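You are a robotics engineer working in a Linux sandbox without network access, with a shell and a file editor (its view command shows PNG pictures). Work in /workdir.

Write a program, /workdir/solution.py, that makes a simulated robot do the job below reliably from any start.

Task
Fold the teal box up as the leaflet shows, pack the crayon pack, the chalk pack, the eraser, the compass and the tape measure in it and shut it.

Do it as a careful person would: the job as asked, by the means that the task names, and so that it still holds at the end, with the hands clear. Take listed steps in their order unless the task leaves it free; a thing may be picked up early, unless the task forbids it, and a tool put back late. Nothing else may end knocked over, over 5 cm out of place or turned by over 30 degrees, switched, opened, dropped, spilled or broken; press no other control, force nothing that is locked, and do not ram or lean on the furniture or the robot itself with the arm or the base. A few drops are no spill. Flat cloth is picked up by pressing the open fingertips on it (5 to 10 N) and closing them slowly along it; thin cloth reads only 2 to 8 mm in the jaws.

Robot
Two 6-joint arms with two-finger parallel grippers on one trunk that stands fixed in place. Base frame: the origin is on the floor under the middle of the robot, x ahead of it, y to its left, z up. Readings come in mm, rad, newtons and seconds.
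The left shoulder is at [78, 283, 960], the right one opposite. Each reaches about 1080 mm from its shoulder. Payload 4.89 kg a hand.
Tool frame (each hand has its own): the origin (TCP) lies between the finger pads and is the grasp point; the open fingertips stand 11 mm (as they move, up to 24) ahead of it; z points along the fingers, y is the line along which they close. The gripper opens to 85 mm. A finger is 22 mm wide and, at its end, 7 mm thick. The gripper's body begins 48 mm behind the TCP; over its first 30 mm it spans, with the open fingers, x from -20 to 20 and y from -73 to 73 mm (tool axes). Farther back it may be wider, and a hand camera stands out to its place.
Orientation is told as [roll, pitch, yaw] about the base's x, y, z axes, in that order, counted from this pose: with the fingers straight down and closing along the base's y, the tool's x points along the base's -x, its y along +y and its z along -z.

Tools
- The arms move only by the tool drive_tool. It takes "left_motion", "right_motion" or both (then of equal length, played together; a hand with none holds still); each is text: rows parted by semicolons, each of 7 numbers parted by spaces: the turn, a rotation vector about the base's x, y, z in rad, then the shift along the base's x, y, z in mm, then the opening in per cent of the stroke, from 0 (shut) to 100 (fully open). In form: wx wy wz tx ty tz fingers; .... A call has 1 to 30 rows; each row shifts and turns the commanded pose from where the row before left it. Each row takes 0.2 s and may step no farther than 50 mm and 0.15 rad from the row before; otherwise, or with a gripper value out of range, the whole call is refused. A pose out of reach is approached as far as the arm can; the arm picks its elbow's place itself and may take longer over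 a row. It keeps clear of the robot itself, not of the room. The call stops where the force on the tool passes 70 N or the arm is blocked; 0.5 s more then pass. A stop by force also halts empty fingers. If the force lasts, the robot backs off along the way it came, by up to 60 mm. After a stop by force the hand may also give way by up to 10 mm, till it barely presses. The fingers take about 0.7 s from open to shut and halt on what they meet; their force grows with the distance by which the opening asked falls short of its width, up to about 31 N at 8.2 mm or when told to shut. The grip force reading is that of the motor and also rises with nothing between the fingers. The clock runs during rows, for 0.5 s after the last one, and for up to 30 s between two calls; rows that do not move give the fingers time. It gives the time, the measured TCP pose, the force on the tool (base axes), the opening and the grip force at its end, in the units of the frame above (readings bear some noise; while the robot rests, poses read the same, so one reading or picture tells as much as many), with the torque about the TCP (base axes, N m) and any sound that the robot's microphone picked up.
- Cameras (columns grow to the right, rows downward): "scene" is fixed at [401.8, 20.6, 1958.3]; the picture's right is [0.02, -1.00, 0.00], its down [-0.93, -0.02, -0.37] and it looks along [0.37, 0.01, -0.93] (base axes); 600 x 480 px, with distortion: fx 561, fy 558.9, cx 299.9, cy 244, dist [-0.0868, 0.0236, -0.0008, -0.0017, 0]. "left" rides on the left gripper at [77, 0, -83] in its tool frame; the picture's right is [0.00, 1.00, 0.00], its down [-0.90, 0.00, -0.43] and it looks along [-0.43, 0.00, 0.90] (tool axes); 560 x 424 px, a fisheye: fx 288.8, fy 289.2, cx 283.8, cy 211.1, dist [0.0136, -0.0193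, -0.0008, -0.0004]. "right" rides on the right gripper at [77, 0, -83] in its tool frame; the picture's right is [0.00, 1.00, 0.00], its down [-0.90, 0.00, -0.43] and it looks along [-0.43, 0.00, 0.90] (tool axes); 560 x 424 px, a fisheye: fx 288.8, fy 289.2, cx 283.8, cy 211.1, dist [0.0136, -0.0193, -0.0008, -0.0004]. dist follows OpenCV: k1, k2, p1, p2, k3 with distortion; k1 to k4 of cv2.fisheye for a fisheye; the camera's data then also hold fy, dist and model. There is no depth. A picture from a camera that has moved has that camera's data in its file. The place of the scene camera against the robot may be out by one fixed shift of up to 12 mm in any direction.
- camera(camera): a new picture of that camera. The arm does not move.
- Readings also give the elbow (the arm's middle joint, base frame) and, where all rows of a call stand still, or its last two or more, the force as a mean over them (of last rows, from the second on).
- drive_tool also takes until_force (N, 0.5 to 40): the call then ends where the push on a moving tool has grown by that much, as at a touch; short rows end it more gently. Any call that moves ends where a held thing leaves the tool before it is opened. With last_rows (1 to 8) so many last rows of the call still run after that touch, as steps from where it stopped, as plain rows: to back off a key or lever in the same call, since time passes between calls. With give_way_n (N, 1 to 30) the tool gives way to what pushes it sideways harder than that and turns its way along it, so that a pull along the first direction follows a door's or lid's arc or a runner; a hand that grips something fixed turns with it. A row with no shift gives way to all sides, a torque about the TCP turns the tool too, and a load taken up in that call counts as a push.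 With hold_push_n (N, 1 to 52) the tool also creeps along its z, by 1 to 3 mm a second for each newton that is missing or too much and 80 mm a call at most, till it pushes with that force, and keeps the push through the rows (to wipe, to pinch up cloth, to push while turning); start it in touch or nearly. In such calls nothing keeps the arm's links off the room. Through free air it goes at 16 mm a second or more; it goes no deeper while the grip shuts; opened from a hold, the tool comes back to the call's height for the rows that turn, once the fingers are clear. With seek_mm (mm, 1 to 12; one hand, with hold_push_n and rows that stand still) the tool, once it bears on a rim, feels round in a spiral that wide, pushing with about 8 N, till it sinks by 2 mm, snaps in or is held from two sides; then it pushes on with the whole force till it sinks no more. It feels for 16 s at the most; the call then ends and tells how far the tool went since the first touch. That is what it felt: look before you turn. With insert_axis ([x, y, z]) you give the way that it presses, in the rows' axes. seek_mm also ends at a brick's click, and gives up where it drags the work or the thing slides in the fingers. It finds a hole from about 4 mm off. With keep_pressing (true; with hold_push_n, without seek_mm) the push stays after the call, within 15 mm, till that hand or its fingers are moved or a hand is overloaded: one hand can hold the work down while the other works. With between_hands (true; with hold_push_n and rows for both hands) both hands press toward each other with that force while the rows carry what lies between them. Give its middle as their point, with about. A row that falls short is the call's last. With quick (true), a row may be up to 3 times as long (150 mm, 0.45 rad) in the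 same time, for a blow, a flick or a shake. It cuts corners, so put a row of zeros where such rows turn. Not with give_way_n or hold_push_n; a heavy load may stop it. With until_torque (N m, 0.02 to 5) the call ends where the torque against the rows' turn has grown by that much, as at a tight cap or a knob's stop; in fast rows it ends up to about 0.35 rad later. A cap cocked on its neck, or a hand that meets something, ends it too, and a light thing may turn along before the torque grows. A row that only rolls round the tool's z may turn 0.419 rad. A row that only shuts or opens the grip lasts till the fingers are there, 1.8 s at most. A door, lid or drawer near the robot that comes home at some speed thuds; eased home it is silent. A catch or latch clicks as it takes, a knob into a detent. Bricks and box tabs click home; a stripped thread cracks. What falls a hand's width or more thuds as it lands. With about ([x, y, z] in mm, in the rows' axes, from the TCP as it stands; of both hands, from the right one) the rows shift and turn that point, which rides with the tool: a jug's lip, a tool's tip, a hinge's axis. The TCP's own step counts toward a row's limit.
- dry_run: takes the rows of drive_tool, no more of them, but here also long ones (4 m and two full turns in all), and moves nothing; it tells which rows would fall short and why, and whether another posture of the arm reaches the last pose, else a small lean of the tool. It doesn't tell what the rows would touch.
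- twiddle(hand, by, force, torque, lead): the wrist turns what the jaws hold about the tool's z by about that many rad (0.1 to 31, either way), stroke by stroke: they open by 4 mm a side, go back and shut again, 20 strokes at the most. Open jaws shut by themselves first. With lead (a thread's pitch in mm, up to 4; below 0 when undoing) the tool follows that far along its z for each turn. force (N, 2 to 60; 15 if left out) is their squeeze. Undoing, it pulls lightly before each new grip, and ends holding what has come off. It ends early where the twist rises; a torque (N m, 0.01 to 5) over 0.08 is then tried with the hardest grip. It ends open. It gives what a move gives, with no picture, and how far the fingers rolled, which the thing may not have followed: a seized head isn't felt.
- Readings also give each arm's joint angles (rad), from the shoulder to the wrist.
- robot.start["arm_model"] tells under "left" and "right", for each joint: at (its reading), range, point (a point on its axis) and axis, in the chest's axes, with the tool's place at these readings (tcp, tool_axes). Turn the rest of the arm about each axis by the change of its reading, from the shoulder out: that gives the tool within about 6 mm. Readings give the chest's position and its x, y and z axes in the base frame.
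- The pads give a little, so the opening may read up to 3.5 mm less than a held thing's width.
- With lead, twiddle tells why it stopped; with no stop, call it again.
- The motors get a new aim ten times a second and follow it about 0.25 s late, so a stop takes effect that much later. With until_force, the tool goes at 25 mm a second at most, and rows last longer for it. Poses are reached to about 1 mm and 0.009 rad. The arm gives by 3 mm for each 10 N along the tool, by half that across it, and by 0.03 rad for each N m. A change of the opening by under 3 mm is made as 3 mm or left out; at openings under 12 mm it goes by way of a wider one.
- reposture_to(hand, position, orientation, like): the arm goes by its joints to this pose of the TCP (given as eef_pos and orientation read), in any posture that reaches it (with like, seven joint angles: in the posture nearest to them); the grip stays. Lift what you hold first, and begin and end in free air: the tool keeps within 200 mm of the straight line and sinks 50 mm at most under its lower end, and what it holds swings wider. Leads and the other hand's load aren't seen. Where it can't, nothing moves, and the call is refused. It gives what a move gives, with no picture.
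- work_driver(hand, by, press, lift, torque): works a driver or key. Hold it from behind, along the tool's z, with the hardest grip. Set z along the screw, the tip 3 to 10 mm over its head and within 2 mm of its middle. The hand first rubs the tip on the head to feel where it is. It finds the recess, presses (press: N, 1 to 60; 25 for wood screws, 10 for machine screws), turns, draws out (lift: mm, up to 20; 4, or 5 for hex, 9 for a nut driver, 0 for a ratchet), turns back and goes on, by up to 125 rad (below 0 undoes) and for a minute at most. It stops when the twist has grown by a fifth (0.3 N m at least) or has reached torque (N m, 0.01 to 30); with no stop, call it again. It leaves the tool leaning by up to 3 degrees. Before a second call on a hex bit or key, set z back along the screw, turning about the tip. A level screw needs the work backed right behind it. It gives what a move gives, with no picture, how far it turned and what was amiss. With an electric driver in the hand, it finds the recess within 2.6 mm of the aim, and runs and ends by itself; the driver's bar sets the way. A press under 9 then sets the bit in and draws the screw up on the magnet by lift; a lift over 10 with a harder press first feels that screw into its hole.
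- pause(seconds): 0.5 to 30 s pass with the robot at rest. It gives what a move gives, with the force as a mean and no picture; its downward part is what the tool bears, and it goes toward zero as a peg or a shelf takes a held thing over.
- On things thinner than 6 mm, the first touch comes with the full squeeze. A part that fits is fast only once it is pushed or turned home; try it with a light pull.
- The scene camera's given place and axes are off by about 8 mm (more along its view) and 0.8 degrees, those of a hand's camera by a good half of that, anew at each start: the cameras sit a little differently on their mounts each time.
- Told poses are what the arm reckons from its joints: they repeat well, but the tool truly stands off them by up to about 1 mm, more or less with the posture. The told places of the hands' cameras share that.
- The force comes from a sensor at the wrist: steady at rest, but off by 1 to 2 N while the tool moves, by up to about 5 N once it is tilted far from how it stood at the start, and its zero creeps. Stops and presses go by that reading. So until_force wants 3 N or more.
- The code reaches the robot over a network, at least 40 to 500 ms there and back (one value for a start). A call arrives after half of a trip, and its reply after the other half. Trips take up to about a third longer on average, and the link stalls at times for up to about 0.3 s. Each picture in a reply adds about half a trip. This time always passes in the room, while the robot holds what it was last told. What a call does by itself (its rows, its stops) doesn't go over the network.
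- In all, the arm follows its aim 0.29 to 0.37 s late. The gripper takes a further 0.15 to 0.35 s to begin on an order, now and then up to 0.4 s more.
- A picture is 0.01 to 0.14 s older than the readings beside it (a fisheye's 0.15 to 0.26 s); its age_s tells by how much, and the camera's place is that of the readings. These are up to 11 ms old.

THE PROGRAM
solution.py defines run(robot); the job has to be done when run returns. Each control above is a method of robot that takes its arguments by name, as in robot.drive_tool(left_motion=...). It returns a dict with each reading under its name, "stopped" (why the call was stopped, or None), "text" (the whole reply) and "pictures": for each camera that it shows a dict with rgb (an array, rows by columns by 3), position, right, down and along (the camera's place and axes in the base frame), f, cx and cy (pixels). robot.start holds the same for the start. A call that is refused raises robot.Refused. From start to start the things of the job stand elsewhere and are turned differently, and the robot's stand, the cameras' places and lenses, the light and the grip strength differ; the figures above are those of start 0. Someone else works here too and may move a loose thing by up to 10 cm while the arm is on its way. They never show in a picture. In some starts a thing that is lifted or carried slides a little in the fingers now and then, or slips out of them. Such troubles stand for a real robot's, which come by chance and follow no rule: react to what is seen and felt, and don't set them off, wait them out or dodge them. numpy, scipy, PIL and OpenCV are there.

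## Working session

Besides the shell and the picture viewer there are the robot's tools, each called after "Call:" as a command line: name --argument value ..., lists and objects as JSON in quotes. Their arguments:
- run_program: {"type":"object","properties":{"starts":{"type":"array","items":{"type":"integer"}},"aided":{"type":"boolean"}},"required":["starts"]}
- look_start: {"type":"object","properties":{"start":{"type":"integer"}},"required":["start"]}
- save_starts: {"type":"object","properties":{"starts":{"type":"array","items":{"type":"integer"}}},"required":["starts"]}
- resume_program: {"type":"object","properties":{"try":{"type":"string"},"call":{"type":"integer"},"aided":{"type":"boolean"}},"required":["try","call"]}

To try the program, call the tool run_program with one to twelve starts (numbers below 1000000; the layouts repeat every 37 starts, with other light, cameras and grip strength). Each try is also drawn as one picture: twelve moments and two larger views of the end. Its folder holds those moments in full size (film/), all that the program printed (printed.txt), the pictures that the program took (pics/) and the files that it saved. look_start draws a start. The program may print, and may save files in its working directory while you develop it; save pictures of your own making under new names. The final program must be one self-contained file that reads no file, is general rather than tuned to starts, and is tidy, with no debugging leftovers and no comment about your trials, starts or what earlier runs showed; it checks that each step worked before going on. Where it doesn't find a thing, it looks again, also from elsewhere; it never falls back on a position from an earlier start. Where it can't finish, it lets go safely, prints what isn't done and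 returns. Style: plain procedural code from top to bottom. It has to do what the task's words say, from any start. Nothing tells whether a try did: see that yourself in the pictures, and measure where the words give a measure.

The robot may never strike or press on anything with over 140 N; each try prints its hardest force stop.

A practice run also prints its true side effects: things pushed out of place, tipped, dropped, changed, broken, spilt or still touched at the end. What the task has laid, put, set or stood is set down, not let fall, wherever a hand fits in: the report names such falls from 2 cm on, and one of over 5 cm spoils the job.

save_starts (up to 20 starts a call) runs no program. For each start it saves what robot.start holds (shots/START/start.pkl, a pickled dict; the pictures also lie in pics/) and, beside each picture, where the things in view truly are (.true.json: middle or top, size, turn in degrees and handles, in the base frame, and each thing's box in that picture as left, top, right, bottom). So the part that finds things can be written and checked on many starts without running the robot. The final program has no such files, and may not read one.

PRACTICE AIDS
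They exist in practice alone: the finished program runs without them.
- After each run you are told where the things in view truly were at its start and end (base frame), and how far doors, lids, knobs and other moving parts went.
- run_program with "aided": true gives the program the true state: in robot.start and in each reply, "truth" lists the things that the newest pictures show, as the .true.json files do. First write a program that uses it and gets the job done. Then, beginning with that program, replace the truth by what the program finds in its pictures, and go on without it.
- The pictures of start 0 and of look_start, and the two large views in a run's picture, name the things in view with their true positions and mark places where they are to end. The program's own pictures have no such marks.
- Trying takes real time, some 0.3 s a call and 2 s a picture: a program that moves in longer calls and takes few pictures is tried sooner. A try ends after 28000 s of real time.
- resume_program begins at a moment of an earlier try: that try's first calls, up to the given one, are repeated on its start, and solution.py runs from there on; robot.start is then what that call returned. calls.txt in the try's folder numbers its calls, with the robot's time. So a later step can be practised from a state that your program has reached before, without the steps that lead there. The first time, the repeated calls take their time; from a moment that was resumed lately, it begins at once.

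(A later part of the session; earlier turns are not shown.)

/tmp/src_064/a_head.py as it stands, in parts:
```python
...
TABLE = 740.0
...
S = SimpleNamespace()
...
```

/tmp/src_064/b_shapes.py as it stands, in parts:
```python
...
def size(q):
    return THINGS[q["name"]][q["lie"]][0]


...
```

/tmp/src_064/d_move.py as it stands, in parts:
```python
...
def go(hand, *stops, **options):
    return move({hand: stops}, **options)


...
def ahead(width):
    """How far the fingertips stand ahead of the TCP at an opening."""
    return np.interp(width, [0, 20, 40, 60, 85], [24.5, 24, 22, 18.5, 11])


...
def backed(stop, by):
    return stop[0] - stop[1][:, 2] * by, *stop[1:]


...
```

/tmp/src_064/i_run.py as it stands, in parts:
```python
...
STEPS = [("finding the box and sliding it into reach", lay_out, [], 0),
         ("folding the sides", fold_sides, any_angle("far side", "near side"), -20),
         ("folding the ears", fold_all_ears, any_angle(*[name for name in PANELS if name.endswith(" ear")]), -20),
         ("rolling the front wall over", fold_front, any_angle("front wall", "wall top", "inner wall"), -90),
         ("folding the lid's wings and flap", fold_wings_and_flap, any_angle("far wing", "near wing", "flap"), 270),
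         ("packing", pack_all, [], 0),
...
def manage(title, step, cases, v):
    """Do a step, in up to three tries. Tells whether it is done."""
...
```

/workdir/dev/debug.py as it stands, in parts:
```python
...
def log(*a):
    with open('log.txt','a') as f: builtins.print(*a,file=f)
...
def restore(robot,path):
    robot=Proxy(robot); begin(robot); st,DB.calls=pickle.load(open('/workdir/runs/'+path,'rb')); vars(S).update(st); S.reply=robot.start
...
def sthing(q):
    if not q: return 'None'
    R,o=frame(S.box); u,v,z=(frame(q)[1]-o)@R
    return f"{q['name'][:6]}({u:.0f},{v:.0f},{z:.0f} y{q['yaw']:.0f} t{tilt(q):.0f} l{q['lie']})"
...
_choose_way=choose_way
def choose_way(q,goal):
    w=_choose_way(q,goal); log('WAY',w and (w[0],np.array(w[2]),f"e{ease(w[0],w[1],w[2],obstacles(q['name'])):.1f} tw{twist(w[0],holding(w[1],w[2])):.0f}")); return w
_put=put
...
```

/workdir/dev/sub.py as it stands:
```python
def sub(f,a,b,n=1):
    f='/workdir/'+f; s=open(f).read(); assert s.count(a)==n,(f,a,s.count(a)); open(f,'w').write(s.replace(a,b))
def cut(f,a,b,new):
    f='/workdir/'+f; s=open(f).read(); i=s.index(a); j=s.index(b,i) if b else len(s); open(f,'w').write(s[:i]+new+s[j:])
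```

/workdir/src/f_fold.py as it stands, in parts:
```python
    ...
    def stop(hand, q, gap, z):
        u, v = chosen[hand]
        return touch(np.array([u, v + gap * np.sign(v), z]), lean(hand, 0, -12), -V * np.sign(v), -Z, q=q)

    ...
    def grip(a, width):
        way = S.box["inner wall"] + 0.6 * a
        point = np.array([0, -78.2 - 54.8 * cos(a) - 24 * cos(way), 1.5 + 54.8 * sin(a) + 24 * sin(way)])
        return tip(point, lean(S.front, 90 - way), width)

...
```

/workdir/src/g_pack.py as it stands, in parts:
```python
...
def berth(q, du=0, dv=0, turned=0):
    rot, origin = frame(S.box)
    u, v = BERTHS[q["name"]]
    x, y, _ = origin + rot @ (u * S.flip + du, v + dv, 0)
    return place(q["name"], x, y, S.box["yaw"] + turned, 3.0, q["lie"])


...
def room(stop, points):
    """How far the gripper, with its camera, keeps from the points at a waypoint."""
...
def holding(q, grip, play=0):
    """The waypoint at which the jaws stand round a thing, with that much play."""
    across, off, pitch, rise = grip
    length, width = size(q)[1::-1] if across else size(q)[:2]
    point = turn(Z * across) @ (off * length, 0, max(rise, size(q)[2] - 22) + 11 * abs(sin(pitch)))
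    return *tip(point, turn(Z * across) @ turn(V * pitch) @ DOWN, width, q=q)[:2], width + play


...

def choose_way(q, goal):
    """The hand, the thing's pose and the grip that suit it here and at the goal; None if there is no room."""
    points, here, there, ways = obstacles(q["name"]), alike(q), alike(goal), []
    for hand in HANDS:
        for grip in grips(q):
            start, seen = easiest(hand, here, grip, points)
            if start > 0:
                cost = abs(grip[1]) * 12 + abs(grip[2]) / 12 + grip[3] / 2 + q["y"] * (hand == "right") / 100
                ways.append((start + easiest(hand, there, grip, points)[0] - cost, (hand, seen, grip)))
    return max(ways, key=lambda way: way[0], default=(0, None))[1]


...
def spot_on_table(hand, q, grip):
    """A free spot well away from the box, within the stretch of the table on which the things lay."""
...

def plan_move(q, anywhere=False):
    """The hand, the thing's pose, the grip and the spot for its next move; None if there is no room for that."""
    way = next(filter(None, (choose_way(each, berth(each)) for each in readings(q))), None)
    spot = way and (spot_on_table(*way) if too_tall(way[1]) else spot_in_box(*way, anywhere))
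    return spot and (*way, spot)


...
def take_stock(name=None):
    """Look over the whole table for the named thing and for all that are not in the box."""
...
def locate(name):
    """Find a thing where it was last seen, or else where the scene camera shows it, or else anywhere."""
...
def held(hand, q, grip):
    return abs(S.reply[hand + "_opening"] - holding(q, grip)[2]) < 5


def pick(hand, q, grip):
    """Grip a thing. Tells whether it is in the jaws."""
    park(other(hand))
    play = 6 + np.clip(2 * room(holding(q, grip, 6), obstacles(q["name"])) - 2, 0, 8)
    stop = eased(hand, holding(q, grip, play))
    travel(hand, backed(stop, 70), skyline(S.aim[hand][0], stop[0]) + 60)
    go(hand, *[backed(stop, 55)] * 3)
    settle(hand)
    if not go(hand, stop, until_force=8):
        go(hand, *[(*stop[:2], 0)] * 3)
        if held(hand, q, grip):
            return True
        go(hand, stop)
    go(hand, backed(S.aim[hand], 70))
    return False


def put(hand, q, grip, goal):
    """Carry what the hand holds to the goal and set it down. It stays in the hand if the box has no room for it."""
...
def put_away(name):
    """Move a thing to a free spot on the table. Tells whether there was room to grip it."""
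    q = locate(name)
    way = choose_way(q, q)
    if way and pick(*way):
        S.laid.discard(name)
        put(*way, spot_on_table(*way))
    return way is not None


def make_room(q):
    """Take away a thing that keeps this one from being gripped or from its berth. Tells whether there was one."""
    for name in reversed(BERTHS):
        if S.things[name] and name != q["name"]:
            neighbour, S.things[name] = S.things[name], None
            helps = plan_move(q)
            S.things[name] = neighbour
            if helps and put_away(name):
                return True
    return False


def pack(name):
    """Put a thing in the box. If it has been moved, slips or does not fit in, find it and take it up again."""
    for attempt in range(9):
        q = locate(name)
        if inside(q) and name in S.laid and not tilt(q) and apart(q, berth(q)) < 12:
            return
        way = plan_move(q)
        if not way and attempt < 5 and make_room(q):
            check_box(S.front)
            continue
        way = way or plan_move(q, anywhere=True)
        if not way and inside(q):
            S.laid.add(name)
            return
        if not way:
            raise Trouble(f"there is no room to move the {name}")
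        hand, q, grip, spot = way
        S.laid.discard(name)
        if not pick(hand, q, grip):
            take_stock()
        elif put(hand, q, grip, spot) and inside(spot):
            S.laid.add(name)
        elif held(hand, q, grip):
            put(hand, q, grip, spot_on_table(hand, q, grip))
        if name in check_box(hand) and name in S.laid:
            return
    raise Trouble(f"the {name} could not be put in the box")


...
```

```bash
cd /workdir; ls runs | tail -15; grep -n "DROP chalk" -A60 runs/067_start58/log.txt | cut -c1-230 | head -90
```

```text
066_start44
066_start45
066_start46
066_start47
066_start48
067_start49
067_start50
067_start51
067_start52
067_start53
067_start54
067_start55
067_start56
067_start57
067_start58
292:DROP chalk pack vd 93 h 95
293- m300 658s check_box:1255 l[-17.6   4.8 239. ] F[-0.5  0.2 -0.1] o0.0 Fs=90 Ns=90 Ffe=90 Nfe=90 Fbe=85 Nbe=86 fw=89 top=93 in=86 d(0.5,0.5,0.2) 
294-LOOK 301 658s check_box:1255 (780,-29,-0.3) d(0.5,0.3,0.3) Fs=88 Ns=91 Ffe=90 Nfe=90 Fbe=84 Nbe=86 Fw=95 Nw=97 flap=42 fw=89 top=92 in=88
295-CHECK crayon(-35,42,3 y-0 t0 l0)err(-0.2,-0.2,0.0,0) T0
296- m302 661s inspect:1176 l[-27.   94.7 205.4] F[ 0.  -0.4  0.2] o0.0 Fs=90 Ns=90 Fbe=85 Nbe=86 Fw=96 Nw=95 top=93 d(0.5,0.3,0.3) 
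297-FIND 303 661s r140 chalk pack chalk (-27,95,0 y175 t0 l0) s0.83 err(0.5,-0.2,3.0,0) T0 | chalk (-30,94,0 y162 t0 l1) s0.42 err(3.5,1.0,-5.0,13) T0 |
298- m304 664s inspect:1179 l[  7.5 151.9 115.4] F[-0.3 -0.5  0.2] o0.0 Fs=90 Ns=90 Fbe=85 Nbe=86 Fw=96 Nw=95 flap=44 d(0.5,0.3,0.3) 
299- m306 667s inspect:1179 l[-42.  160.1 115.6] F[-0.2 -0.6 -0.1] o0.0 Fs=90 Ns=90 Fbe=85 Nbe=86 Fw=96 Nw=95 flap=44 d(0.5,0.3,0.3) 
300-MEAS 307 chalk (-26,96,3 y175 t0 l0) err(-0.6,-0.4,0.0,0) T0 [(48, 48), (52, 52)]
301-WAY ('left', array([0, 0, 0, 7]), 'e10.9 tw22')
302- m308 671s travel:513 l[-26.5  96.  110.4] F[-0.2 -0.3  0. ] o41.6 Fs=90 Ns=90 Fbe=85 Nbe=86 Fw=96 Nw=95 top=93 d(0.5,0.3,0.3) 
303- m309 673s pick:1219 l[-26.7  95.4  87.8] F[-0.3 -0.5 -0.3] o41.6 Fs=90 Ns=90 Fbe=85 Nbe=86 Fw=96 Nw=95 top=93 d(0.5,0.3,0.3) 
304- m310 676s pick:1221 l[-26.5  95.4  37.6] F[-0.1 -0.2  1.5] o41.6 Fs=90 Ns=90 Fbe=85 Nbe=86 Fw=96 Nw=95 in=86 d(0.5,0.3,0.3) stopped in row 2 (left hand): UF
305- m311 677s pick:1226 l[-26.1  95.7 107.4] F[-0.4  0.1 -0.4] o41.6 Fs=90 Ns=90 Fbe=85 Nbe=86 Fw=96 Nw=95 top=93 d(0.5,0.3,0.3) 
306- m312 681s park:567 l[-381.9  448.   259.4] F[ 0.  -0.2 -0.4] o0.0 Nw=95 d(0.5,0.3,0.3) 
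307- m314 687s check_box:1255 l[-16.8   4.9 238.6] F[-0.6  0.3 -0.1] o0.0 Fs=90 Ns=90 Fbe=85 Nbe=86 Nw=95 fw=89 top=93 in=86 d(0.5,0.3,0.3) 
308-LOOK 315 687s check_box:1255 (780,-29,-0.2) d(0.3,0.1,0.2) Fs=88 Ns=91 Ffe=90 Nfe=90 Fbe=85 Nbe=86 Fw=95 Nw=97 flap=42 fw=89 top=92 in=88
309-CHECK crayon(-35,42,3 y-0 t0 l0)err(-0.2,-0.2,0.0,0) T0
310- m316 690s inspect:1176 l[-26.4  96.8 205.1] F[-0.4 -0.2  0. ] o0.0 Fs=90 Ns=90 Fbe=85 Nbe=86 Fw=96 Nw=95 top=93 d(0.3,0.1,0.2) 
311-FIND 317 690s r140 chalk pack chalk (-28,95,0 y174 t0 l0) s0.83 err(0.4,0.0,3.0,1) T0 | chalk (-31,96,0 y162 t0 l1) s0.40 err(3.4,-0.7,-5.0,13) T0 |
312- m318 693s inspect:1179 l[  7.3 153.2 115.4] F[-0.6  0.2  0. ] o0.0 Fs=90 Ns=90 Fbe=85 Nbe=86 Fw=96 Nw=95 flap=44 d(0.3,0.1,0.2) 
313- m320 696s inspect:1179 l[-41.6 160.1 115.2] F[ 0.1 -0.4 -0.1] o0.0 Fs=90 Ns=90 Fbe=85 Nbe=86 Fw=96 Nw=95 flap=44 d(0.3,0.1,0.2) 
314-MEAS 321 chalk (-27,95,3 y175 t0 l0) err(-0.5,-0.3,0.0,0) T0 [(48, 48), (52, 52)]
315-WAY ('left', array([0, 0, 0, 7]), 'e10.8 tw22')
316- m322 700s travel:513 l[-26.7  95.2 109.6] F[-0.   0.2  0. ] o42.4 Fs=90 Ns=90 Fbe=85 Nbe=86 Fw=96 Nw=95 top=93 d(0.3,0.1,0.2) 
317- m323 702s pick:1219 l[-26.7  95.2  87.1] F[-0.2  0.3  0.7] o42.4 Fs=90 Ns=90 Fbe=85 Nbe=86 Fw=96 Nw=95 top=93 d(0.3,0.1,0.2) 
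318- m324 705s pick:1221 l[-26.4  95.   37.7] F[-0.   0.2  1. ] o42.4 Fs=90 Ns=90 Fbe=85 Nbe=86 Fw=96 Nw=95 in=86 d(0.3,0.1,0.2) stopped in row 2 (left hand): UF
319- m325 706s pick:1226 l[-26.8  95.3 107.2] F[-0.2 -0.6 -0.5] o42.4 Fs=90 Ns=90 Fbe=85 Nbe=86 Fw=96 Nw=95 top=93 d(0.3,0.1,0.2) 
320- m326 710s park:567 l[-382.3  447.5  259.1] F[-0.5  0.1  0. ] o0.0 Nw=95 d(0.3,0.1,0.2) 
321- m328 716s check_box:1255 l[-17.6   4.9 238.7] F[-0.2 -0.1  0.4] o0.0 Fs=90 Ns=90 Fbe=85 Nbe=86 Nw=95 fw=89 top=93 in=86 d(0.3,0.1,0.2) 
322-LOOK 329 716s check_box:1255 (779,-30,-0.2) d(0.6,0.7,0.2) Fs=88 Ns=91 Ffe=90 Nfe=90 Fbe=85 Nbe=86 Fw=95 Nw=97 flap=42 fw=89 top=92 in=88
323-CHECK crayon(-34,42,3 y-0 t0 l0)err(-0.1,0.1,0.0,0) T0
324- m330 718s inspect:1176 l[-27.   97.1 205.3] F[-0.3  0.4  0.6] o0.0 Fs=90 Ns=90 Fbe=85 Nbe=86 Fw=96 Nw=95 top=93 d(0.6,0.7,0.2) 
325-FIND 331 718s r140 chalk pack chalk (-27,96,0 y174 t0 l0) s0.83 err(0.3,-0.0,3.0,1) T0 | chalk (-30,96,0 y162 t0 l1) s0.40 err(3.5,-0.5,-5.0,13) T0 |
326- m332 722s inspect:1179 l[  7.9 153.3 115.2] F[-0.5  0.2  0.4] o0.0 Fs=90 Ns=90 Fbe=85 Nbe=86 Fw=96 Nw=95 flap=44 d(0.6,0.7,0.2) 
327- m334 724s inspect:1179 l[-41.  161.8 115.4] F[-0.3 -0.2  0. ] o0.0 Fs=90 Ns=90 Fbe=85 Nbe=86 Fw=96 Nw=95 flap=44 d(0.6,0.7,0.2) 
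328-MEAS 335 chalk (-26,96,3 y175 t0 l0) err(-0.6,-0.3,0.0,0) T0 [(48, 48), (50, 52)]
329-WAY ('left', array([0, 0, 0, 7]), 'e11.2 tw22')
330- m336 729s travel:513 l[-26.3  96.4 110.2] F[-0.3 -0.2  0. ] o42.0 Fs=90 Ns=90 Fbe=85 Nbe=86 Fw=96 Nw=95 top=93 d(0.6,0.7,0.2) 
331- m337 730s pick:1219 l[-26.5  96.6  87.3] F[-0.2  0.3  0.2] o42.0 Fs=90 Ns=90 Fbe=85 Nbe=86 Fw=96 Nw=95 top=93 d(0.6,0.7,0.2) 
332- m338 734s pick:1221 l[-26.5  96.4  37.4] F[-0.1 -0.   1.1] o42.4 Fs=90 Ns=90 Fbe=85 Nbe=86 Fw=96 Nw=95 in=86 d(0.6,0.7,0.2) stopped in row 2 (left hand): UF
333- m339 735s pick:1226 l[-25.9  96.5 107.2] F[-0.5 -0.  -0.1] o42.0 Fs=90 Ns=90 Fbe=85 Nbe=86 Fw=96 Nw=95 top=93 d(0.6,0.7,0.2) 
334- m340 739s park:567 l[-382.3  447.7  259.9] F[-0.2 -0.   0. ] o0.0 Nw=95 d(0.6,0.7,0.2) 
335- m342 744s check_box:1255 l[-17.    3.2 239.6] F[-0.5  0.5  0.2] o0.0 Fs=90 Ns=90 Fbe=85 Nbe=86 Nw=95 fw=89 top=93 in=86 d(0.6,0.7,0.2) 
336-LOOK 343 744s check_box:1255 (779,-29,-0.3) d(0.5,0.4,0.3) Fs=88 Ns=91 Ffe=90 Nfe=90 Fbe=84 Nbe=86 Fw=95 Nw=97 flap=41 fw=89 top=92 in=88
337-CHECK crayon(-34,42,3 y-1 t0 l0)err(-0.2,0.0,0.0,1) T0
338- m344 747s inspect:1176 l[-26.   95.3 205. ] F[-0.9 -0.  -0.3] o0.0 Fs=90 Ns=90 Fbe=85 Nbe=86 Fw=96 Nw=95 top=93 d(0.5,0.4,0.3) 
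339-FIND 345 747s r140 chalk pack chalk (-27,95,0 y175 t0 l0) s0.83 err(0.4,0.1,3.0,0) T0 | chalk (-29,102,0 y175 t0 l1) s0.40 err(1.7,-6.6,-5.0,0) T0 |
340- m346 751s inspect:1179 l[  7.4 151.7 115.8] F[-0.9 -0.6  0.5] o0.0 Fs=90 Ns=90 Fbe=85 Nbe=86 Fw=96 Nw=95 flap=44 d(0.5,0.4,0.3) 
341- m348 753s inspect:1179 l[-41.9 160.  115.9] F[-0.1 -0.  -0.4] o0.0 Fs=90 Ns=90 Fbe=85 Nbe=86 Fw=96 Nw=95 flap=44 d(0.5,0.4,0.3) 
342-MEAS 349 chalk (-26,95,3 y175 t0 l0) err(-0.6,-0.3,0.0,0) T0 [(48, 48), (52, 52)]
343-WAY ('left', array([0, 0, 0, 7]), 'e11.0 tw22')
344- m350 758s travel:513 l[-26.9  94.7 110.2] F[-0.5  0.4 -0.1] o42.4 Fs=90 Ns=90 Fbe=85 Nbe=86 Fw=96 Nw=95 top=93 d(0.5,0.4,0.3) 
345- m351 759s pick:1219 l[-26.8  94.6  88.1] F[-0.8 -0.1  0. ] o42.4 Fs=90 Ns=90 Fbe=85 Nbe=86 Fw=96 Nw=95 top=93 d(0.5,0.4,0.3) 
346- m352 762s pick:1221 l[-25.8  96.   37.3] F[-0.9  0.2  1.8] o42.8 Fs=90 Ns=90 Fbe=85 Nbe=86 Fw=96 Nw=95 in=86 d(0.5,0.4,0.3) stopped in row 2 (left hand): UF
347- m353 764s pick:1226 l[-26.7  97.  106.9] F[-0.9  0.2 -0.1] o42.4 Fs=90 Ns=90 Fbe=85 Nbe=86 Fw=96 Nw=95 top=93 d(0.5,0.4,0.3) 
348- m354 768s park:567 l[-382.3  447.3  259.5] F[-0.1 -0.2 -0.1] o0.0 Nw=95 d(0.5,0.4,0.3) 
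349- m356 773s check_box:1255 l[-17.7   4.8 238.8] F[-0.5  0.1  0. ] o0.0 Fs=90 Ns=90 Fbe=85 Nbe=86 Nw=95 fw=89 top=93 in=86 d(0.5,0.4,0.3) 
350-LOOK 357 773s check_box:1255 (780,-29,-0.2) d(0.4,0.4,0.2) Fs=88 Ns=91 Ffe=90 Nfe=90 Fbe=85 Nbe=86 Fw=95 Nw=97/95 flap=41 fw=89 top=92 in=88
351-CHECK crayon(-34,42,3 y-0 t0 l0)err(-0.4,0.1,0.0,0) T0
352- m358 776s inspect:1176 l[-26.9  97.3 205.5] F[-0.5 -0.5  0.4] o0.0 Fs=90 Ns=90 Fbe=85 Nbe=86 Fw=96 Nw=95 top=93 d(0.4,0.4,0.2) 
```

```bash
cd /workdir; cp -r src /tmp/src_067; cat > /tmp/e.py <<'EOF'
import sys; sys.path.insert(0,'dev')
from sub import *
g='src/g_pack.py'
sub(g,'''def choose_way(q, goal):
    """The hand, the thing's pose and the grip that suit it here and at the goal; None if there is no room."""''','''def choose_way(q, goal, margin=0):
    """The hand, the thing's pose and the grip that suit it here and at the goal; None if there is no room."""''')
sub(g,'''            if start > 0:
                cost''','''            if start > 0 and room(holding(seen, grip, 6), points) >= margin:
                cost''')
sub(g,'''def plan_move(q, anywhere=False):''','''def plan_move(q, margin, anywhere=False):''')
sub(g,'''(choose_way(each, berth(each)) for each''','''(choose_way(each, berth(each), margin) for each''')
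sub(g,'''def make_room(q):''','''def make_room(q, margin):''')
sub(g,'''helps = plan_move(q)''','''helps = plan_move(q, margin)''')
sub(g,'''    for attempt in range(9):
        q = locate(name)''','''    margin = 0
    for attempt in range(9):
        q = locate(name)''')
sub(g,'''        way = plan_move(q)
        if not way and attempt < 5 and make_room(q):''','''        way = plan_move(q, margin)
        if not way and attempt < 6 and make_room(q, margin):''')
sub(g,'''way or plan_move(q, anywhere=True)''','''way or plan_move(q, 0, anywhere=True)''')
sub(g,'''        if not pick(hand, q, grip):
            take_stock()''','''        if not pick(hand, q, grip):
            # The fingers may have met something: the next grip has to leave them more room.
            margin += 2
            take_stock()''')
d='dev/debug.py'
sub(d,'''def choose_way(q,goal):
    w=_choose_way(q,goal);''','''def choose_way(q,goal,margin=0):
    w=_choose_way(q,goal,margin);''')
EOF
python3 /tmp/e.py; cp dev/extra.py dev/extra_drop2.py
cat > dev/extra.py <<'EOF'
_make_room=make_room
def make_room(q,m):
    log('ROOM for',sthing(q),m); r=_make_room(q,m); log('ROOM',r); return r
def run(robot):
    restore(robot,'067_start58/look315.pkl')
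    log('DONE',manage(*STEPS[5]))
EOF
dev/b; ls runs/067_start58 | head -50 | tr '\n' ' '
```

```text
calls.txt film film.png fit_029.pkl fit_036.pkl fit_046.pkl fit_054.pkl fit_065.pkl fit_073.pkl fit_087.pkl fit_098.pkl fit_112.pkl fit_123.pkl fit_129.pkl fit_140.pkl fit_148.pkl fit_155.pkl fit_202.pkl fit_209.pkl fit_219.pkl fit_227.pkl fit_237.pkl fit_245.pkl fit_256.pkl fit_263.pkl fit_268.pkl fit_285.pkl fit_301.pkl fit_315.pkl fit_329.pkl fit_343.pkl fit_357.pkl fit_371.pkl fit_385.pkl fit_399.pkl fit_413.pkl fit_421.pkl fit_423.pkl fit_438.pkl fit_452.pkl fit_466.pkl fit_480.pkl fit_494.pkl fit_508.pkl fit_522.pkl fit_536.pkl fit_550.pkl fit_558.pkl fit_560.pkl fit_575.pkl 
```

Call:
resume_program --try "067_start58" --call 315 --aided true

```text
start 58: the program ran to its end; ended at 1742 s after 499 calls; force stops 0; side effects: kit chalk was dropped, not set down; chalk pack was let fall 7 cm into its place; picture: runs/068_start58/film.png
truly, at the start (base frame, mm): teal box middle [806.0, -56.0, 741.0], turned 18.0 degrees; crayon pack middle [922.0, 355.0, 749.0], turned -7.0 degrees; teal box inside top [805.0, -54.0, 743.0], turned 18.0 degrees; chalk pack middle [778.0, 424.0, 750.0], turned -9.0 degrees; eraser middle [948.0, -343.0, 748.0], turned -88.0 degrees; compass middle [864.0, -296.0, 748.0], turned 100.0 degrees; tape measure middle [763.0, -441.0, 749.0], turned 132.0 degrees; teal box left lid wing middle [634.0, 98.0, 741.0], turned to 0.0 degrees (shut 90.0, open 0.0); teal box lid flap middle [717.0, 217.0, 741.0], turned to 0.0 degrees (shut 90.0, open 0.0); teal box lid middle [745.0, 131.0, 741.0], turned to -0.0 degrees (shut 90.0, open 0.0); teal box left back ear middle [655.0, 1.0, 741.0], turned to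 0.0 degrees (shut 90.0, open 0.0); teal box back wall middle [774.0, 40.0, 741.0], turned to -0.0 degrees (shut 90.0, open 0.0); teal box left front ear middle [718.0, -192.0, 741.0], turned to -0.0 degrees (shut 90.0, open 0.0); teal box right lid wing middle [853.0, 169.0, 741.0], turned to 0.0 degrees (shut 90.0, open 0.0); teal box left side middle [686.0, -95.0, 741.0], turned to 0.0 degrees (shut 90.0, open 0.0); teal box right back ear middle [894.0, 78.0, 741.0], turned to 0.0 degrees (shut 90.0, open 0.0)
truly, at the end (base frame, mm): teal box middle [780.0, -31.0, 741.0], turned 0.0 degrees; crayon pack middle [746.0, 12.0, 752.0], turned -1.0 degrees; teal box inside top [780.0, -30.0, 743.0], turned 0.0 degrees; chalk pack middle [754.0, 65.0, 753.0], turned -5.0 degrees; eraser middle [948.0, -343.0, 748.0], turned -88.0 degrees; compass middle [864.0, -296.0, 748.0], turned 100.0 degrees; tape measure middle [763.0, -441.0, 749.0], turned 132.0 degrees; teal box left lid wing middle [685.0, 168.0, 760.0], turned to 95.3 degrees (shut 90.0, open 0.0)
truly, parts that move: teal box left lid wing turns from 90 (shut) to 0 (open) degrees: 0 at the start, 0 to 160.1 on the way, 95.3 at the end; teal box lid flap turns from 90 (shut) to 0 (open) degrees: 0 at the start, 0 to 88.5 on the way, 43.9 at the end; teal box lid turns from 90 (shut) to 0 (open) degrees: -0 at the start, -0.3 to 0.2 on the way, -0 at the end; teal box left back ear turns from 90 (shut) to 0 (open) degrees: 0 at the start, -39.6 to 149.8 on the way, 85.7 at the end; teal box back wall turns from 90 (shut) to 0 (open) degrees: -0 at the start, -0.7 to 0.4 on the way, 0 at the end; teal box left front ear turns from 90 (shut) to 0 (open) degrees: -0 at the start, -39.7 to 150.9 on the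 way, 89.6 at the end; teal box right lid wing turns from 90 (shut) to 0 (open) degrees: 0 at the start, 0 to 162.1 on the way, 96.4 at the end; teal box left side turns from 90 (shut) to 0 (open) degrees: 0 at the start, 0 to 149.4 on the way, 89.6 at the end
Trouble in packing: the chalk pack could not be put in the box.
Trouble in packing: the chalk pack could not be put in the box.
Trouble in packing: the chalk pack could not be put in the box.
```

```bash
cd /workdir; ls runs | tail -3; cat runs/068_start58/log.txt | grep -E "WAY|ROOM|PUT|pick:|DONE|PRINT|MEAS" | cut -c1-200 | head -70; grep -n "margin" src/g_pack.py; tail -12 solution.py
```

```text
067_start57
067_start58
068_start58
MEAS 325 chalk (-26,96,3 y175 t0 l0) err(-0.7,-0.2,0.0,0) T0 [(48, 48), (52, 52)]
WAY ('left', array([ 0,  0, -6,  7]), 'e11.4 tw22')
 m327 715s pick:1219 l[-34.9  95.9  88.2] F[-0.2  0.3  0.3] o42.4 Fs=90 Ns=90 Fbe=85 Nbe=86 Fw=96 Nw=95 top=93 d(0.7,0.6,0.2) 
 m328 718s pick:1221 l[-28.3  96.   38.2] F[-0.2 -0.   1. ] o42.4 Fs=90 Ns=90 Fbe=85 Nbe=86 Fw=96 Nw=95 in=86 d(0.7,0.6,0.2) stopped in row 2 (left hand): UF
 m329 719s pick:1226 l[-36.  97. 107.] F[-0.6  0.6 -0.2] o42.4 Fs=90 Ns=90 Fbe=85 Nbe=86 Fw=96 Nw=95 top=93 d(0.7,0.6,0.2) 
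MEAS 339 chalk (-26,95,3 y175 t0 l0) err(0.0,-0.2,0.0,0) T0 [(48, 48), (52, 52)]
WAY None
ROOM for chalk (-26,95,3 y175 t0 l0) 2
WAY None
WAY None
WAY None
WAY ('left', array([0. , 0.1, 0. , 2. ]), 'e18.8 tw21')
MEAS 345 crayon(-35,42,3 y-0 t0 l0) err(-0.6,-0.0,0.0,0) T0 [(54, 54), (58, 58)]
WAY ('left', array([0, 0, 6, 7]), 'e10.8 tw30')
 m347 754s pick:1219 l[-27.3  42.3  87.2] F[-0.6 -0.2  0.3] o52.0 Fs=90 Ns=90 Nfe=90 Fbe=85 Nbe=86 fw=89 top=93 in=86 d(0.1,0.4,0.3) 
 m348 757s pick:1221 l[-31.7  42.1  38.4] F[-0.4  0.4  1.2] o52.0 Fs=90 Ns=90 Nfe=90 Fbe=85 Nbe=86 fw=89 top=93 in=86 d(0.1,0.4,0.3) stopped in row 2 (left hand): UF
 m349 758s pick:1226 l[-24.7  42.  107.6] F[-0.7 -0.6 -0.1] o52.0 Fs=90 Ns=90 Nfe=90 Fbe=85 Nbe=86 fw=89 top=93 in=86 d(0.1,0.4,0.3) 
ROOM True
MEAS 359 chalk (-26,96,3 y175 t0 l0) err(-0.0,-0.1,0.0,0) T0 [(48, 48), (50, 52)]
WAY None
ROOM for chalk (-26,96,3 y175 t0 l0) 2
WAY None
WAY None
WAY None
WAY ('left', array([0. , 0.1, 0. , 2. ]), 'e18.8 tw21')
MEAS 365 crayon(-34,43,3 y-0 t0 l0) err(-0.5,-0.1,0.0,0) T0 [(54, 54), (58, 58)]
WAY ('left', array([ 0,  0, 12,  7]), 'e10.7 tw30')
 m367 796s pick:1219 l[-18.2  42.5  86.2] F[-0.5 -0.2  0. ] o52.4 Fs=90 Ns=90 Nfe=90 Fbe=85 Nbe=86 fw=89 top=93 in=86 d(0.6,0.6,0.2) 
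 m368 800s pick:1221 l[-29.   42.2  38.9] F[-0.3 -0.   1.3] o52.4 Fs=90 Ns=90 Nfe=90 Fbe=85 Nbe=86 fw=89 top=93 in=86 d(0.6,0.6,0.2) stopped in row 2 (left hand): UF
 m369 801s pick:1226 l[-14.5  42.2 106.9] F[-0.5 -0.2 -0.3] o52.4 Fs=90 Ns=90 Nfe=90 Fbe=85 Nbe=86 fw=89 top=93 in=86 d(0.6,0.6,0.2) 
ROOM True
MEAS 379 chalk (-26,96,3 y175 t0 l0) err(0.0,-0.1,0.0,0) T0 [(48, 48), (50, 52)]
WAY None
ROOM for chalk (-26,96,3 y175 t0 l0) 2
WAY None
WAY None
WAY None
WAY ('left', array([0. , 0.1, 0. , 2. ]), 'e18.8 tw21')
MEAS 385 crayon(-34,43,3 y-0 t0 l0) err(-0.4,-0.1,0.0,0) T0 [(56, 56), (58, 58)]
WAY ('left', array([0, 0, 6, 7]), 'e10.7 tw30')
 m387 839s pick:1219 l[-25.6  42.   87. ] F[-0.6 -0.  -0.1] o52.8 Fs=90 Ns=90 Nfe=90 Fbe=85 Nbe=86 fw=89 top=93 in=86 d(0.7,0.7,0.3) 
 m388 842s pick:1221 l[-31.4  42.4  38.5] F[ 0.1 -0.3  0.7] o52.8 Fs=90 Ns=90 Nfe=90 Fbe=85 Nbe=86 fw=89 top=93 in=86 d(0.7,0.7,0.3) stopped in row 2 (left hand): UF
 m389 844s pick:1226 l[-24.5  43.2 107.7] F[-0.4 -0.  -0.7] o52.8 Fs=90 Ns=90 Nfe=90 Fbe=85 Nbe=86 fw=89 top=93 in=86 d(0.7,0.7,0.3) 
ROOM True
MEAS 399 chalk (-26,96,3 y175 t0 l0) err(0.0,-0.1,0.0,0) T0 [(48, 48), (50, 52)]
WAY None
ROOM for chalk (-26,96,3 y175 t0 l0) 2
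WAY None
WAY None
WAY None
WAY ('left', array([0. , 0.1, 0. , 2. ]), 'e18.8 tw21')
MEAS 405 crayon(-34,43,3 y-0 t0 l0) err(-0.3,-0.1,0.0,0) T0 [(58, 58), (58, 58)]
WAY ('left', array([ 0,  0, 12,  7]), 'e10.7 tw30')
 m407 882s pick:1219 l[-19.5  42.6  86.5] F[-0.1 -0.  -0.2] o52.4 Fs=90 Ns=90 Nfe=90 Fbe=85 Nbe=86 fw=89 top=93 in=86 d(0.7,0.8,0.3) 
 m408 885s pick:1221 l[-28.4  42.9  38.9] F[0.5 0.  1.5] o52.4 Fs=90 Ns=90 Nfe=90 Fbe=85 Nbe=86 fw=89 top=93 in=86 d(0.7,0.8,0.3) stopped in row 2 (left hand): UF
 m409 886s pick:1226 l[-13.9  42.5 107. ] F[ 0.  -0.4 -0.9] o52.4 Fs=90 Ns=90 Nfe=90 Fbe=85 Nbe=86 fw=89 top=93 in=86 d(0.7,0.8,0.3) 
ROOM True
MEAS 419 chalk (-26,96,3 y175 t0 l0) err(0.1,-0.1,0.0,0) T0 [(48, 48), (51, 52)]
WAY None
ROOM for chalk (-26,96,3 y175 t0 l0) 2
WAY None
WAY None
WAY None
WAY ('left', array([0. , 0.1, 0. , 2. ]), 'e18.8 tw21')
MEAS 425 crayon(-34,43,3 y-0 t0 l0) err(-0.5,-0.1,0.0,0) T0 [(54, 54), (58, 58)]
WAY ('left', array([ 0,  0, 18,  7]), 'e10.8 tw30')
 m427 924s pick:1219 l[-10.2  43.   85.7] F[-0.2 -0.6  0.1] o52.0 Fs=90 Ns=90 Nfe=90 Fbe=85 Nbe=86 fw=89 top=93 in=86 d(0.7,0.8,0.3) 
 m428 928s pick:1221 l[-26.   42.4  39.1] F[0.3 0.  1.5] o52.0 Fs=90 Ns=90 Nfe=90 Fbe=85 Nbe=86 fw=89 top=93 in=86 d(0.7,0.8,0.3) stopped in row 2 (left hand): UF
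 m429 929s pick:1226 l[ -4.4  41.8 105.1] F[ 0.2 -0.4 -0.9] o52.0 Fs=90 Ns=90 Nfe=90 Fbe=85 Nbe=86 fw=89 top=93 in=86 d(0.7,0.8,0.3) 
ROOM True
98:def choose_way(q, goal, margin=0):
104:            if start > 0 and room(holding(seen, grip, 6), points) >= margin:
116:        margins = np.array([slack(spot), gap(spot, rest)])
117:        if margins.min() > 0:
120:                spots.append((min(fits, 14) + np.minimum(margins, 3).sum() - apart(spot, berth(q)) / 2, spot))
139:def plan_move(q, margin, anywhere=False):
141:    way = next(filter(None, (choose_way(each, berth(each), margin) for each in readings(q))), None)
250:def make_room(q, margin):
255:            helps = plan_move(q, margin)
264:    margin = 0
269:        way = plan_move(q, margin)
270:        if not way and attempt < 6 and make_room(q, margin):
283:            margin += 2
def put(hand,q,grip,goal):
    e=ease(hand,goal,grip,obstacles(q['name'])); r=_put(hand,q,grip,goal); log('PUT',sthing(goal),f'e{e:.1f}',r,'o',S.reply[hand+'_opening']); return r
_check_box=check_box
def check_box(hand):
    r=_check_box(hand); log('CHECK',*[sthing(S.things[n])+tthing(S.things[n]) for n in r]); return r
LAST=9; RESUME=''
_make_room=make_room
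def make_room(q,m):
    log('ROOM for',sthing(q),m); r=_make_room(q,m); log('ROOM',r); return r
def run(robot):
    restore(robot,'067_start58/look315.pkl')
    log('DONE',manage(*STEPS[5]))
```

```bash
cd /workdir; cat > /tmp/e.py <<'EOF'
import sys; sys.path.insert(0,'dev')
from sub import *
g='src/g_pack.py'
sub(g,'''    if not go(hand, stop, until_force=8):
        go(hand, *[(*stop[:2], 0)] * 3)
        if held(hand, q, grip):
            return True
        go(hand, stop)
''','''    blocked = go(hand, stop, until_force=8)
    # A neighbour may stop the fingers short, and yet deep enough for a grip.
    if not blocked or backed(S.aim[hand], -ahead(stop[2]))[0][2] < TABLE + q["z"] + size(q)[2] - 5:
        go(hand, *[(*S.aim[hand][:2], 0)] * 3)
        if held(hand, q, grip):
            return True
        go(hand, (*S.aim[hand][:2], stop[2]))
''')
sub(g,'''    """Move a thing to a free spot on the table. Tells whether there was room to grip it."""''','''    """Move a thing to a free spot on the table. Tells whether it could be gripped."""''')
sub(g,'''    if way and pick(*way):
        S.laid.discard(name)
        put(*way, spot_on_table(*way))
    return way is not None
''','''    if not way or not pick(*way):
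        return False
    S.laid.discard(name)
    put(*way, spot_on_table(*way))
    return True
''')
EOF
python3 /tmp/e.py
cat > dev/extra.py <<'EOF'
def run(robot):
    restore(robot,'067_start58/look315.pkl')
    try: pack('chalk pack')
    except Trouble as e: log('TR',e)
EOF
dev/b
```

```text
(no output)
```

Call:
resume_program --try "067_start58" --call 315 --aided true

```text
start 58: the program ran to its end; ended at 718 s after 16 calls; force stops 0; side effects: none; picture: runs/069_start58/film.png
truly, at the start (base frame, mm): teal box middle [806.0, -56.0, 741.0], turned 18.0 degrees; crayon pack middle [922.0, 355.0, 749.0], turned -7.0 degrees; teal box inside top [805.0, -54.0, 743.0], turned 18.0 degrees; chalk pack middle [778.0, 424.0, 750.0], turned -9.0 degrees; eraser middle [948.0, -343.0, 748.0], turned -88.0 degrees; compass middle [864.0, -296.0, 748.0], turned 100.0 degrees; tape measure middle [763.0, -441.0, 749.0], turned 132.0 degrees; teal box left lid wing middle [634.0, 98.0, 741.0], turned to 0.0 degrees (shut 90.0, open 0.0); teal box lid flap middle [717.0, 217.0, 741.0], turned to 0.0 degrees (shut 90.0, open 0.0); teal box lid middle [745.0, 131.0, 741.0], turned to -0.0 degrees (shut 90.0, open 0.0); teal box left back ear middle [655.0, 1.0, 741.0], turned to 0.0 degrees (shut 90.0, open 0.0); teal box back wall middle [774.0, 40.0, 741.0], turned to -0.0 degrees (shut 90.0, open 0.0); teal box left front ear middle [718.0, -192.0, 741.0], turned to -0.0 degrees (shut 90.0, open 0.0); teal box right lid wing middle [853.0, 169.0, 741.0], turned to 0.0 degrees (shut 90.0, open 0.0); teal box left side middle [686.0, -95.0, 741.0], turned to 0.0 degrees (shut 90.0, open 0.0); teal box right back ear middle [894.0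, 78.0, 741.0], turned to 0.0 degrees (shut 90.0, open 0.0)
truly, at the end (base frame, mm): teal box middle [780.0, -31.0, 741.0], turned 0.0 degrees; crayon pack middle [745.0, 14.0, 752.0], turned 0.0 degrees; teal box inside top [780.0, -29.0, 743.0], turned 0.0 degrees; chalk pack middle [746.0, -41.0, 753.0], turned 0.0 degrees; eraser middle [948.0, -343.0, 748.0], turned -88.0 degrees; compass middle [864.0, -296.0, 748.0], turned 100.0 degrees; tape measure middle [763.0, -441.0, 749.0], turned 132.0 degrees; teal box wall top middle [780.0, -105.0, 789.0], turned to 92.8 degrees (shut 90.0, open 0.0); teal box inner wall middle [780.0, -101.0, 766.0], turned to 86.4 degrees (shut 90.0, open 0.0); teal box left side middle [678.0, -31.0, 766.0], turned to 89.6 degrees (shut 90.0, open 0.0); teal box front wall middle [780.0, -108.0, 766.0], turned to 89.4 degrees (shut 90.0, open 0.0); teal box left back ear middle [705.0, 44.0, 766.0], turned to 86.0 degrees (shut 90.0, open 0.0); teal box left front ear middle [707.0, -104.0, 766.0], turned to 89.6 degrees (shut 90.0, open 0.0); teal box right back ear middle [855.0, 45.0, 766.0], turned to 84.9 degrees (shut 90.0, open 0.0); teal box right side middle [882.0, -31.0, 766.0], turned to 89.6 degrees (shut 90.0, open 0.0); teal box back wall middle [780.0, 70.0, 741.0], turned to 0.0 degrees (shut 90.0, open 0.0)
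truly, parts that move: teal box left lid wing turns from 90 (shut) to 0 (open) degrees: 0 at the start, 0 to 95.3 on the way, 95.3 at the end; teal box lid flap turns from 90 (shut) to 0 (open) degrees: 0 at the start, 0 to 43.9 on the way, 43.9 at the end; teal box lid turns from 90 (shut) to 0 (open) degrees: -0 at the start, -0 to -0 on the way, -0 at the end; teal box left back ear turns from 90 (shut) to 0 (open) degrees: 0 at the start, 0 to 86 on the way, 86 at the end; teal box back wall turns from 90 (shut) to 0 (open) degrees: -0 at the start, -0 to -0 on the way, 0 at the end; teal box left front ear turns from 90 (shut) to 0 (open) degrees: -0 at the start, -0 to 89.6 on the way, 89.6 at the end; teal box right lid wing turns from 90 (shut) to 0 (open) degrees: 0 at the start, 0 to 96.5 on the way, 96.5 at the end; teal box left side turns from 90 (shut) to 0 (open) degrees: 0 at the start, 0 to 89.6 on the way, 89.6 at the end
```

```bash
cd /workdir; cat runs/069_start58/log.txt | grep -E "WAY|ROOM|PUT|pick:|put:|TR|PRINT|MEAS|CHECK" | cut -c1-200 | head -40
```

```text
MEAS 321 chalk (-26,95,3 y175 t0 l0) err(-0.8,-0.2,0.0,0) T0 [(48, 48), (52, 52)]
WAY ('left', array([0, 0, 0, 7]), 'e10.8 tw22')
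 m323 701s pick:1219 l[-26.1  95.4  86.7] F[-0.4 -0.1  0.3] o42.4 Fs=90 Ns=90 Fbe=85 Nbe=86 Fw=96 Nw=95 top=93 d(0.3,0.1,0.2) 
 m324 705s pick:1221 l[-26.3  95.4  37.6] F[0.3 0.  1.3] o42.4 Fs=90 Ns=90 Fbe=85 Nbe=86 Fw=96 Nw=95 in=86 d(0.3,0.1,0.2) stopped in row 2 (left hand): UF
 m325 707s pick:1224 l[-26.5  95.1  38.4] F[-0.8  0.1  3. ] o36.0 Fs=90 Ns=90 Fbe=85 Nbe=86 Fw=96 Nw=95 in=86 d(0.3,0.1,0.2) 
 m327 713s put:1240 l[-32.9 -12.6  38.5] F[-0.1 -0.1  0.4] o36.0 Fs=90 Ns=90 Fbe=85 Nbe=86 fw=89 top=93 in=86 d(0.3,0.1,0.2) stopped in row 2 (left hand): UF
 m328 714s put:1249 l[-32.8 -12.5  38.5] F[-0.4  0.4 -0.2] o42.0 Fs=90 Ns=90 Fbe=85 Nbe=86 fw=89 top=93 in=86 d(0.3,0.1,0.2) 
 m329 716s put:1250 l[-32.9 -12.7  98. ] F[ 0.   0.  -0.1] o42.0 Fs=90 Ns=90 Fbe=85 Nbe=86 fw=89 top=93 in=86 d(0.3,0.1,0.2) 
PUT chalk (-33,-13,3 y-0 t0 l0) e13.1 True o 42.0
CHECK crayon(-34,43,3 y-0 t0 l0)err(-0.4,0.4,0.0,0) T0 chalk (-33,-12,3 y-0 t0 l0)err(-0.8,0.1,0.0,0) T0
```

```bash
cd /workdir; rm dev/extra.py; dev/b final; cp -r src /tmp/src_070; cp solution.py /tmp/solution_070.py; wc -l solution.py; tail -12 solution.py; grep -n "open(\|pickle\|truth" solution.py
```

```text
1531 solution.py
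            withdraw()
    return False


def run(robot):
    begin(robot)
    for number, step in enumerate(STEPS):
        if not manage(*step):
            print("Not done:", "; ".join(title for title, *_ in STEPS[number:]))
            return
    park()
    print("The box is folded, packed and shut.")
```

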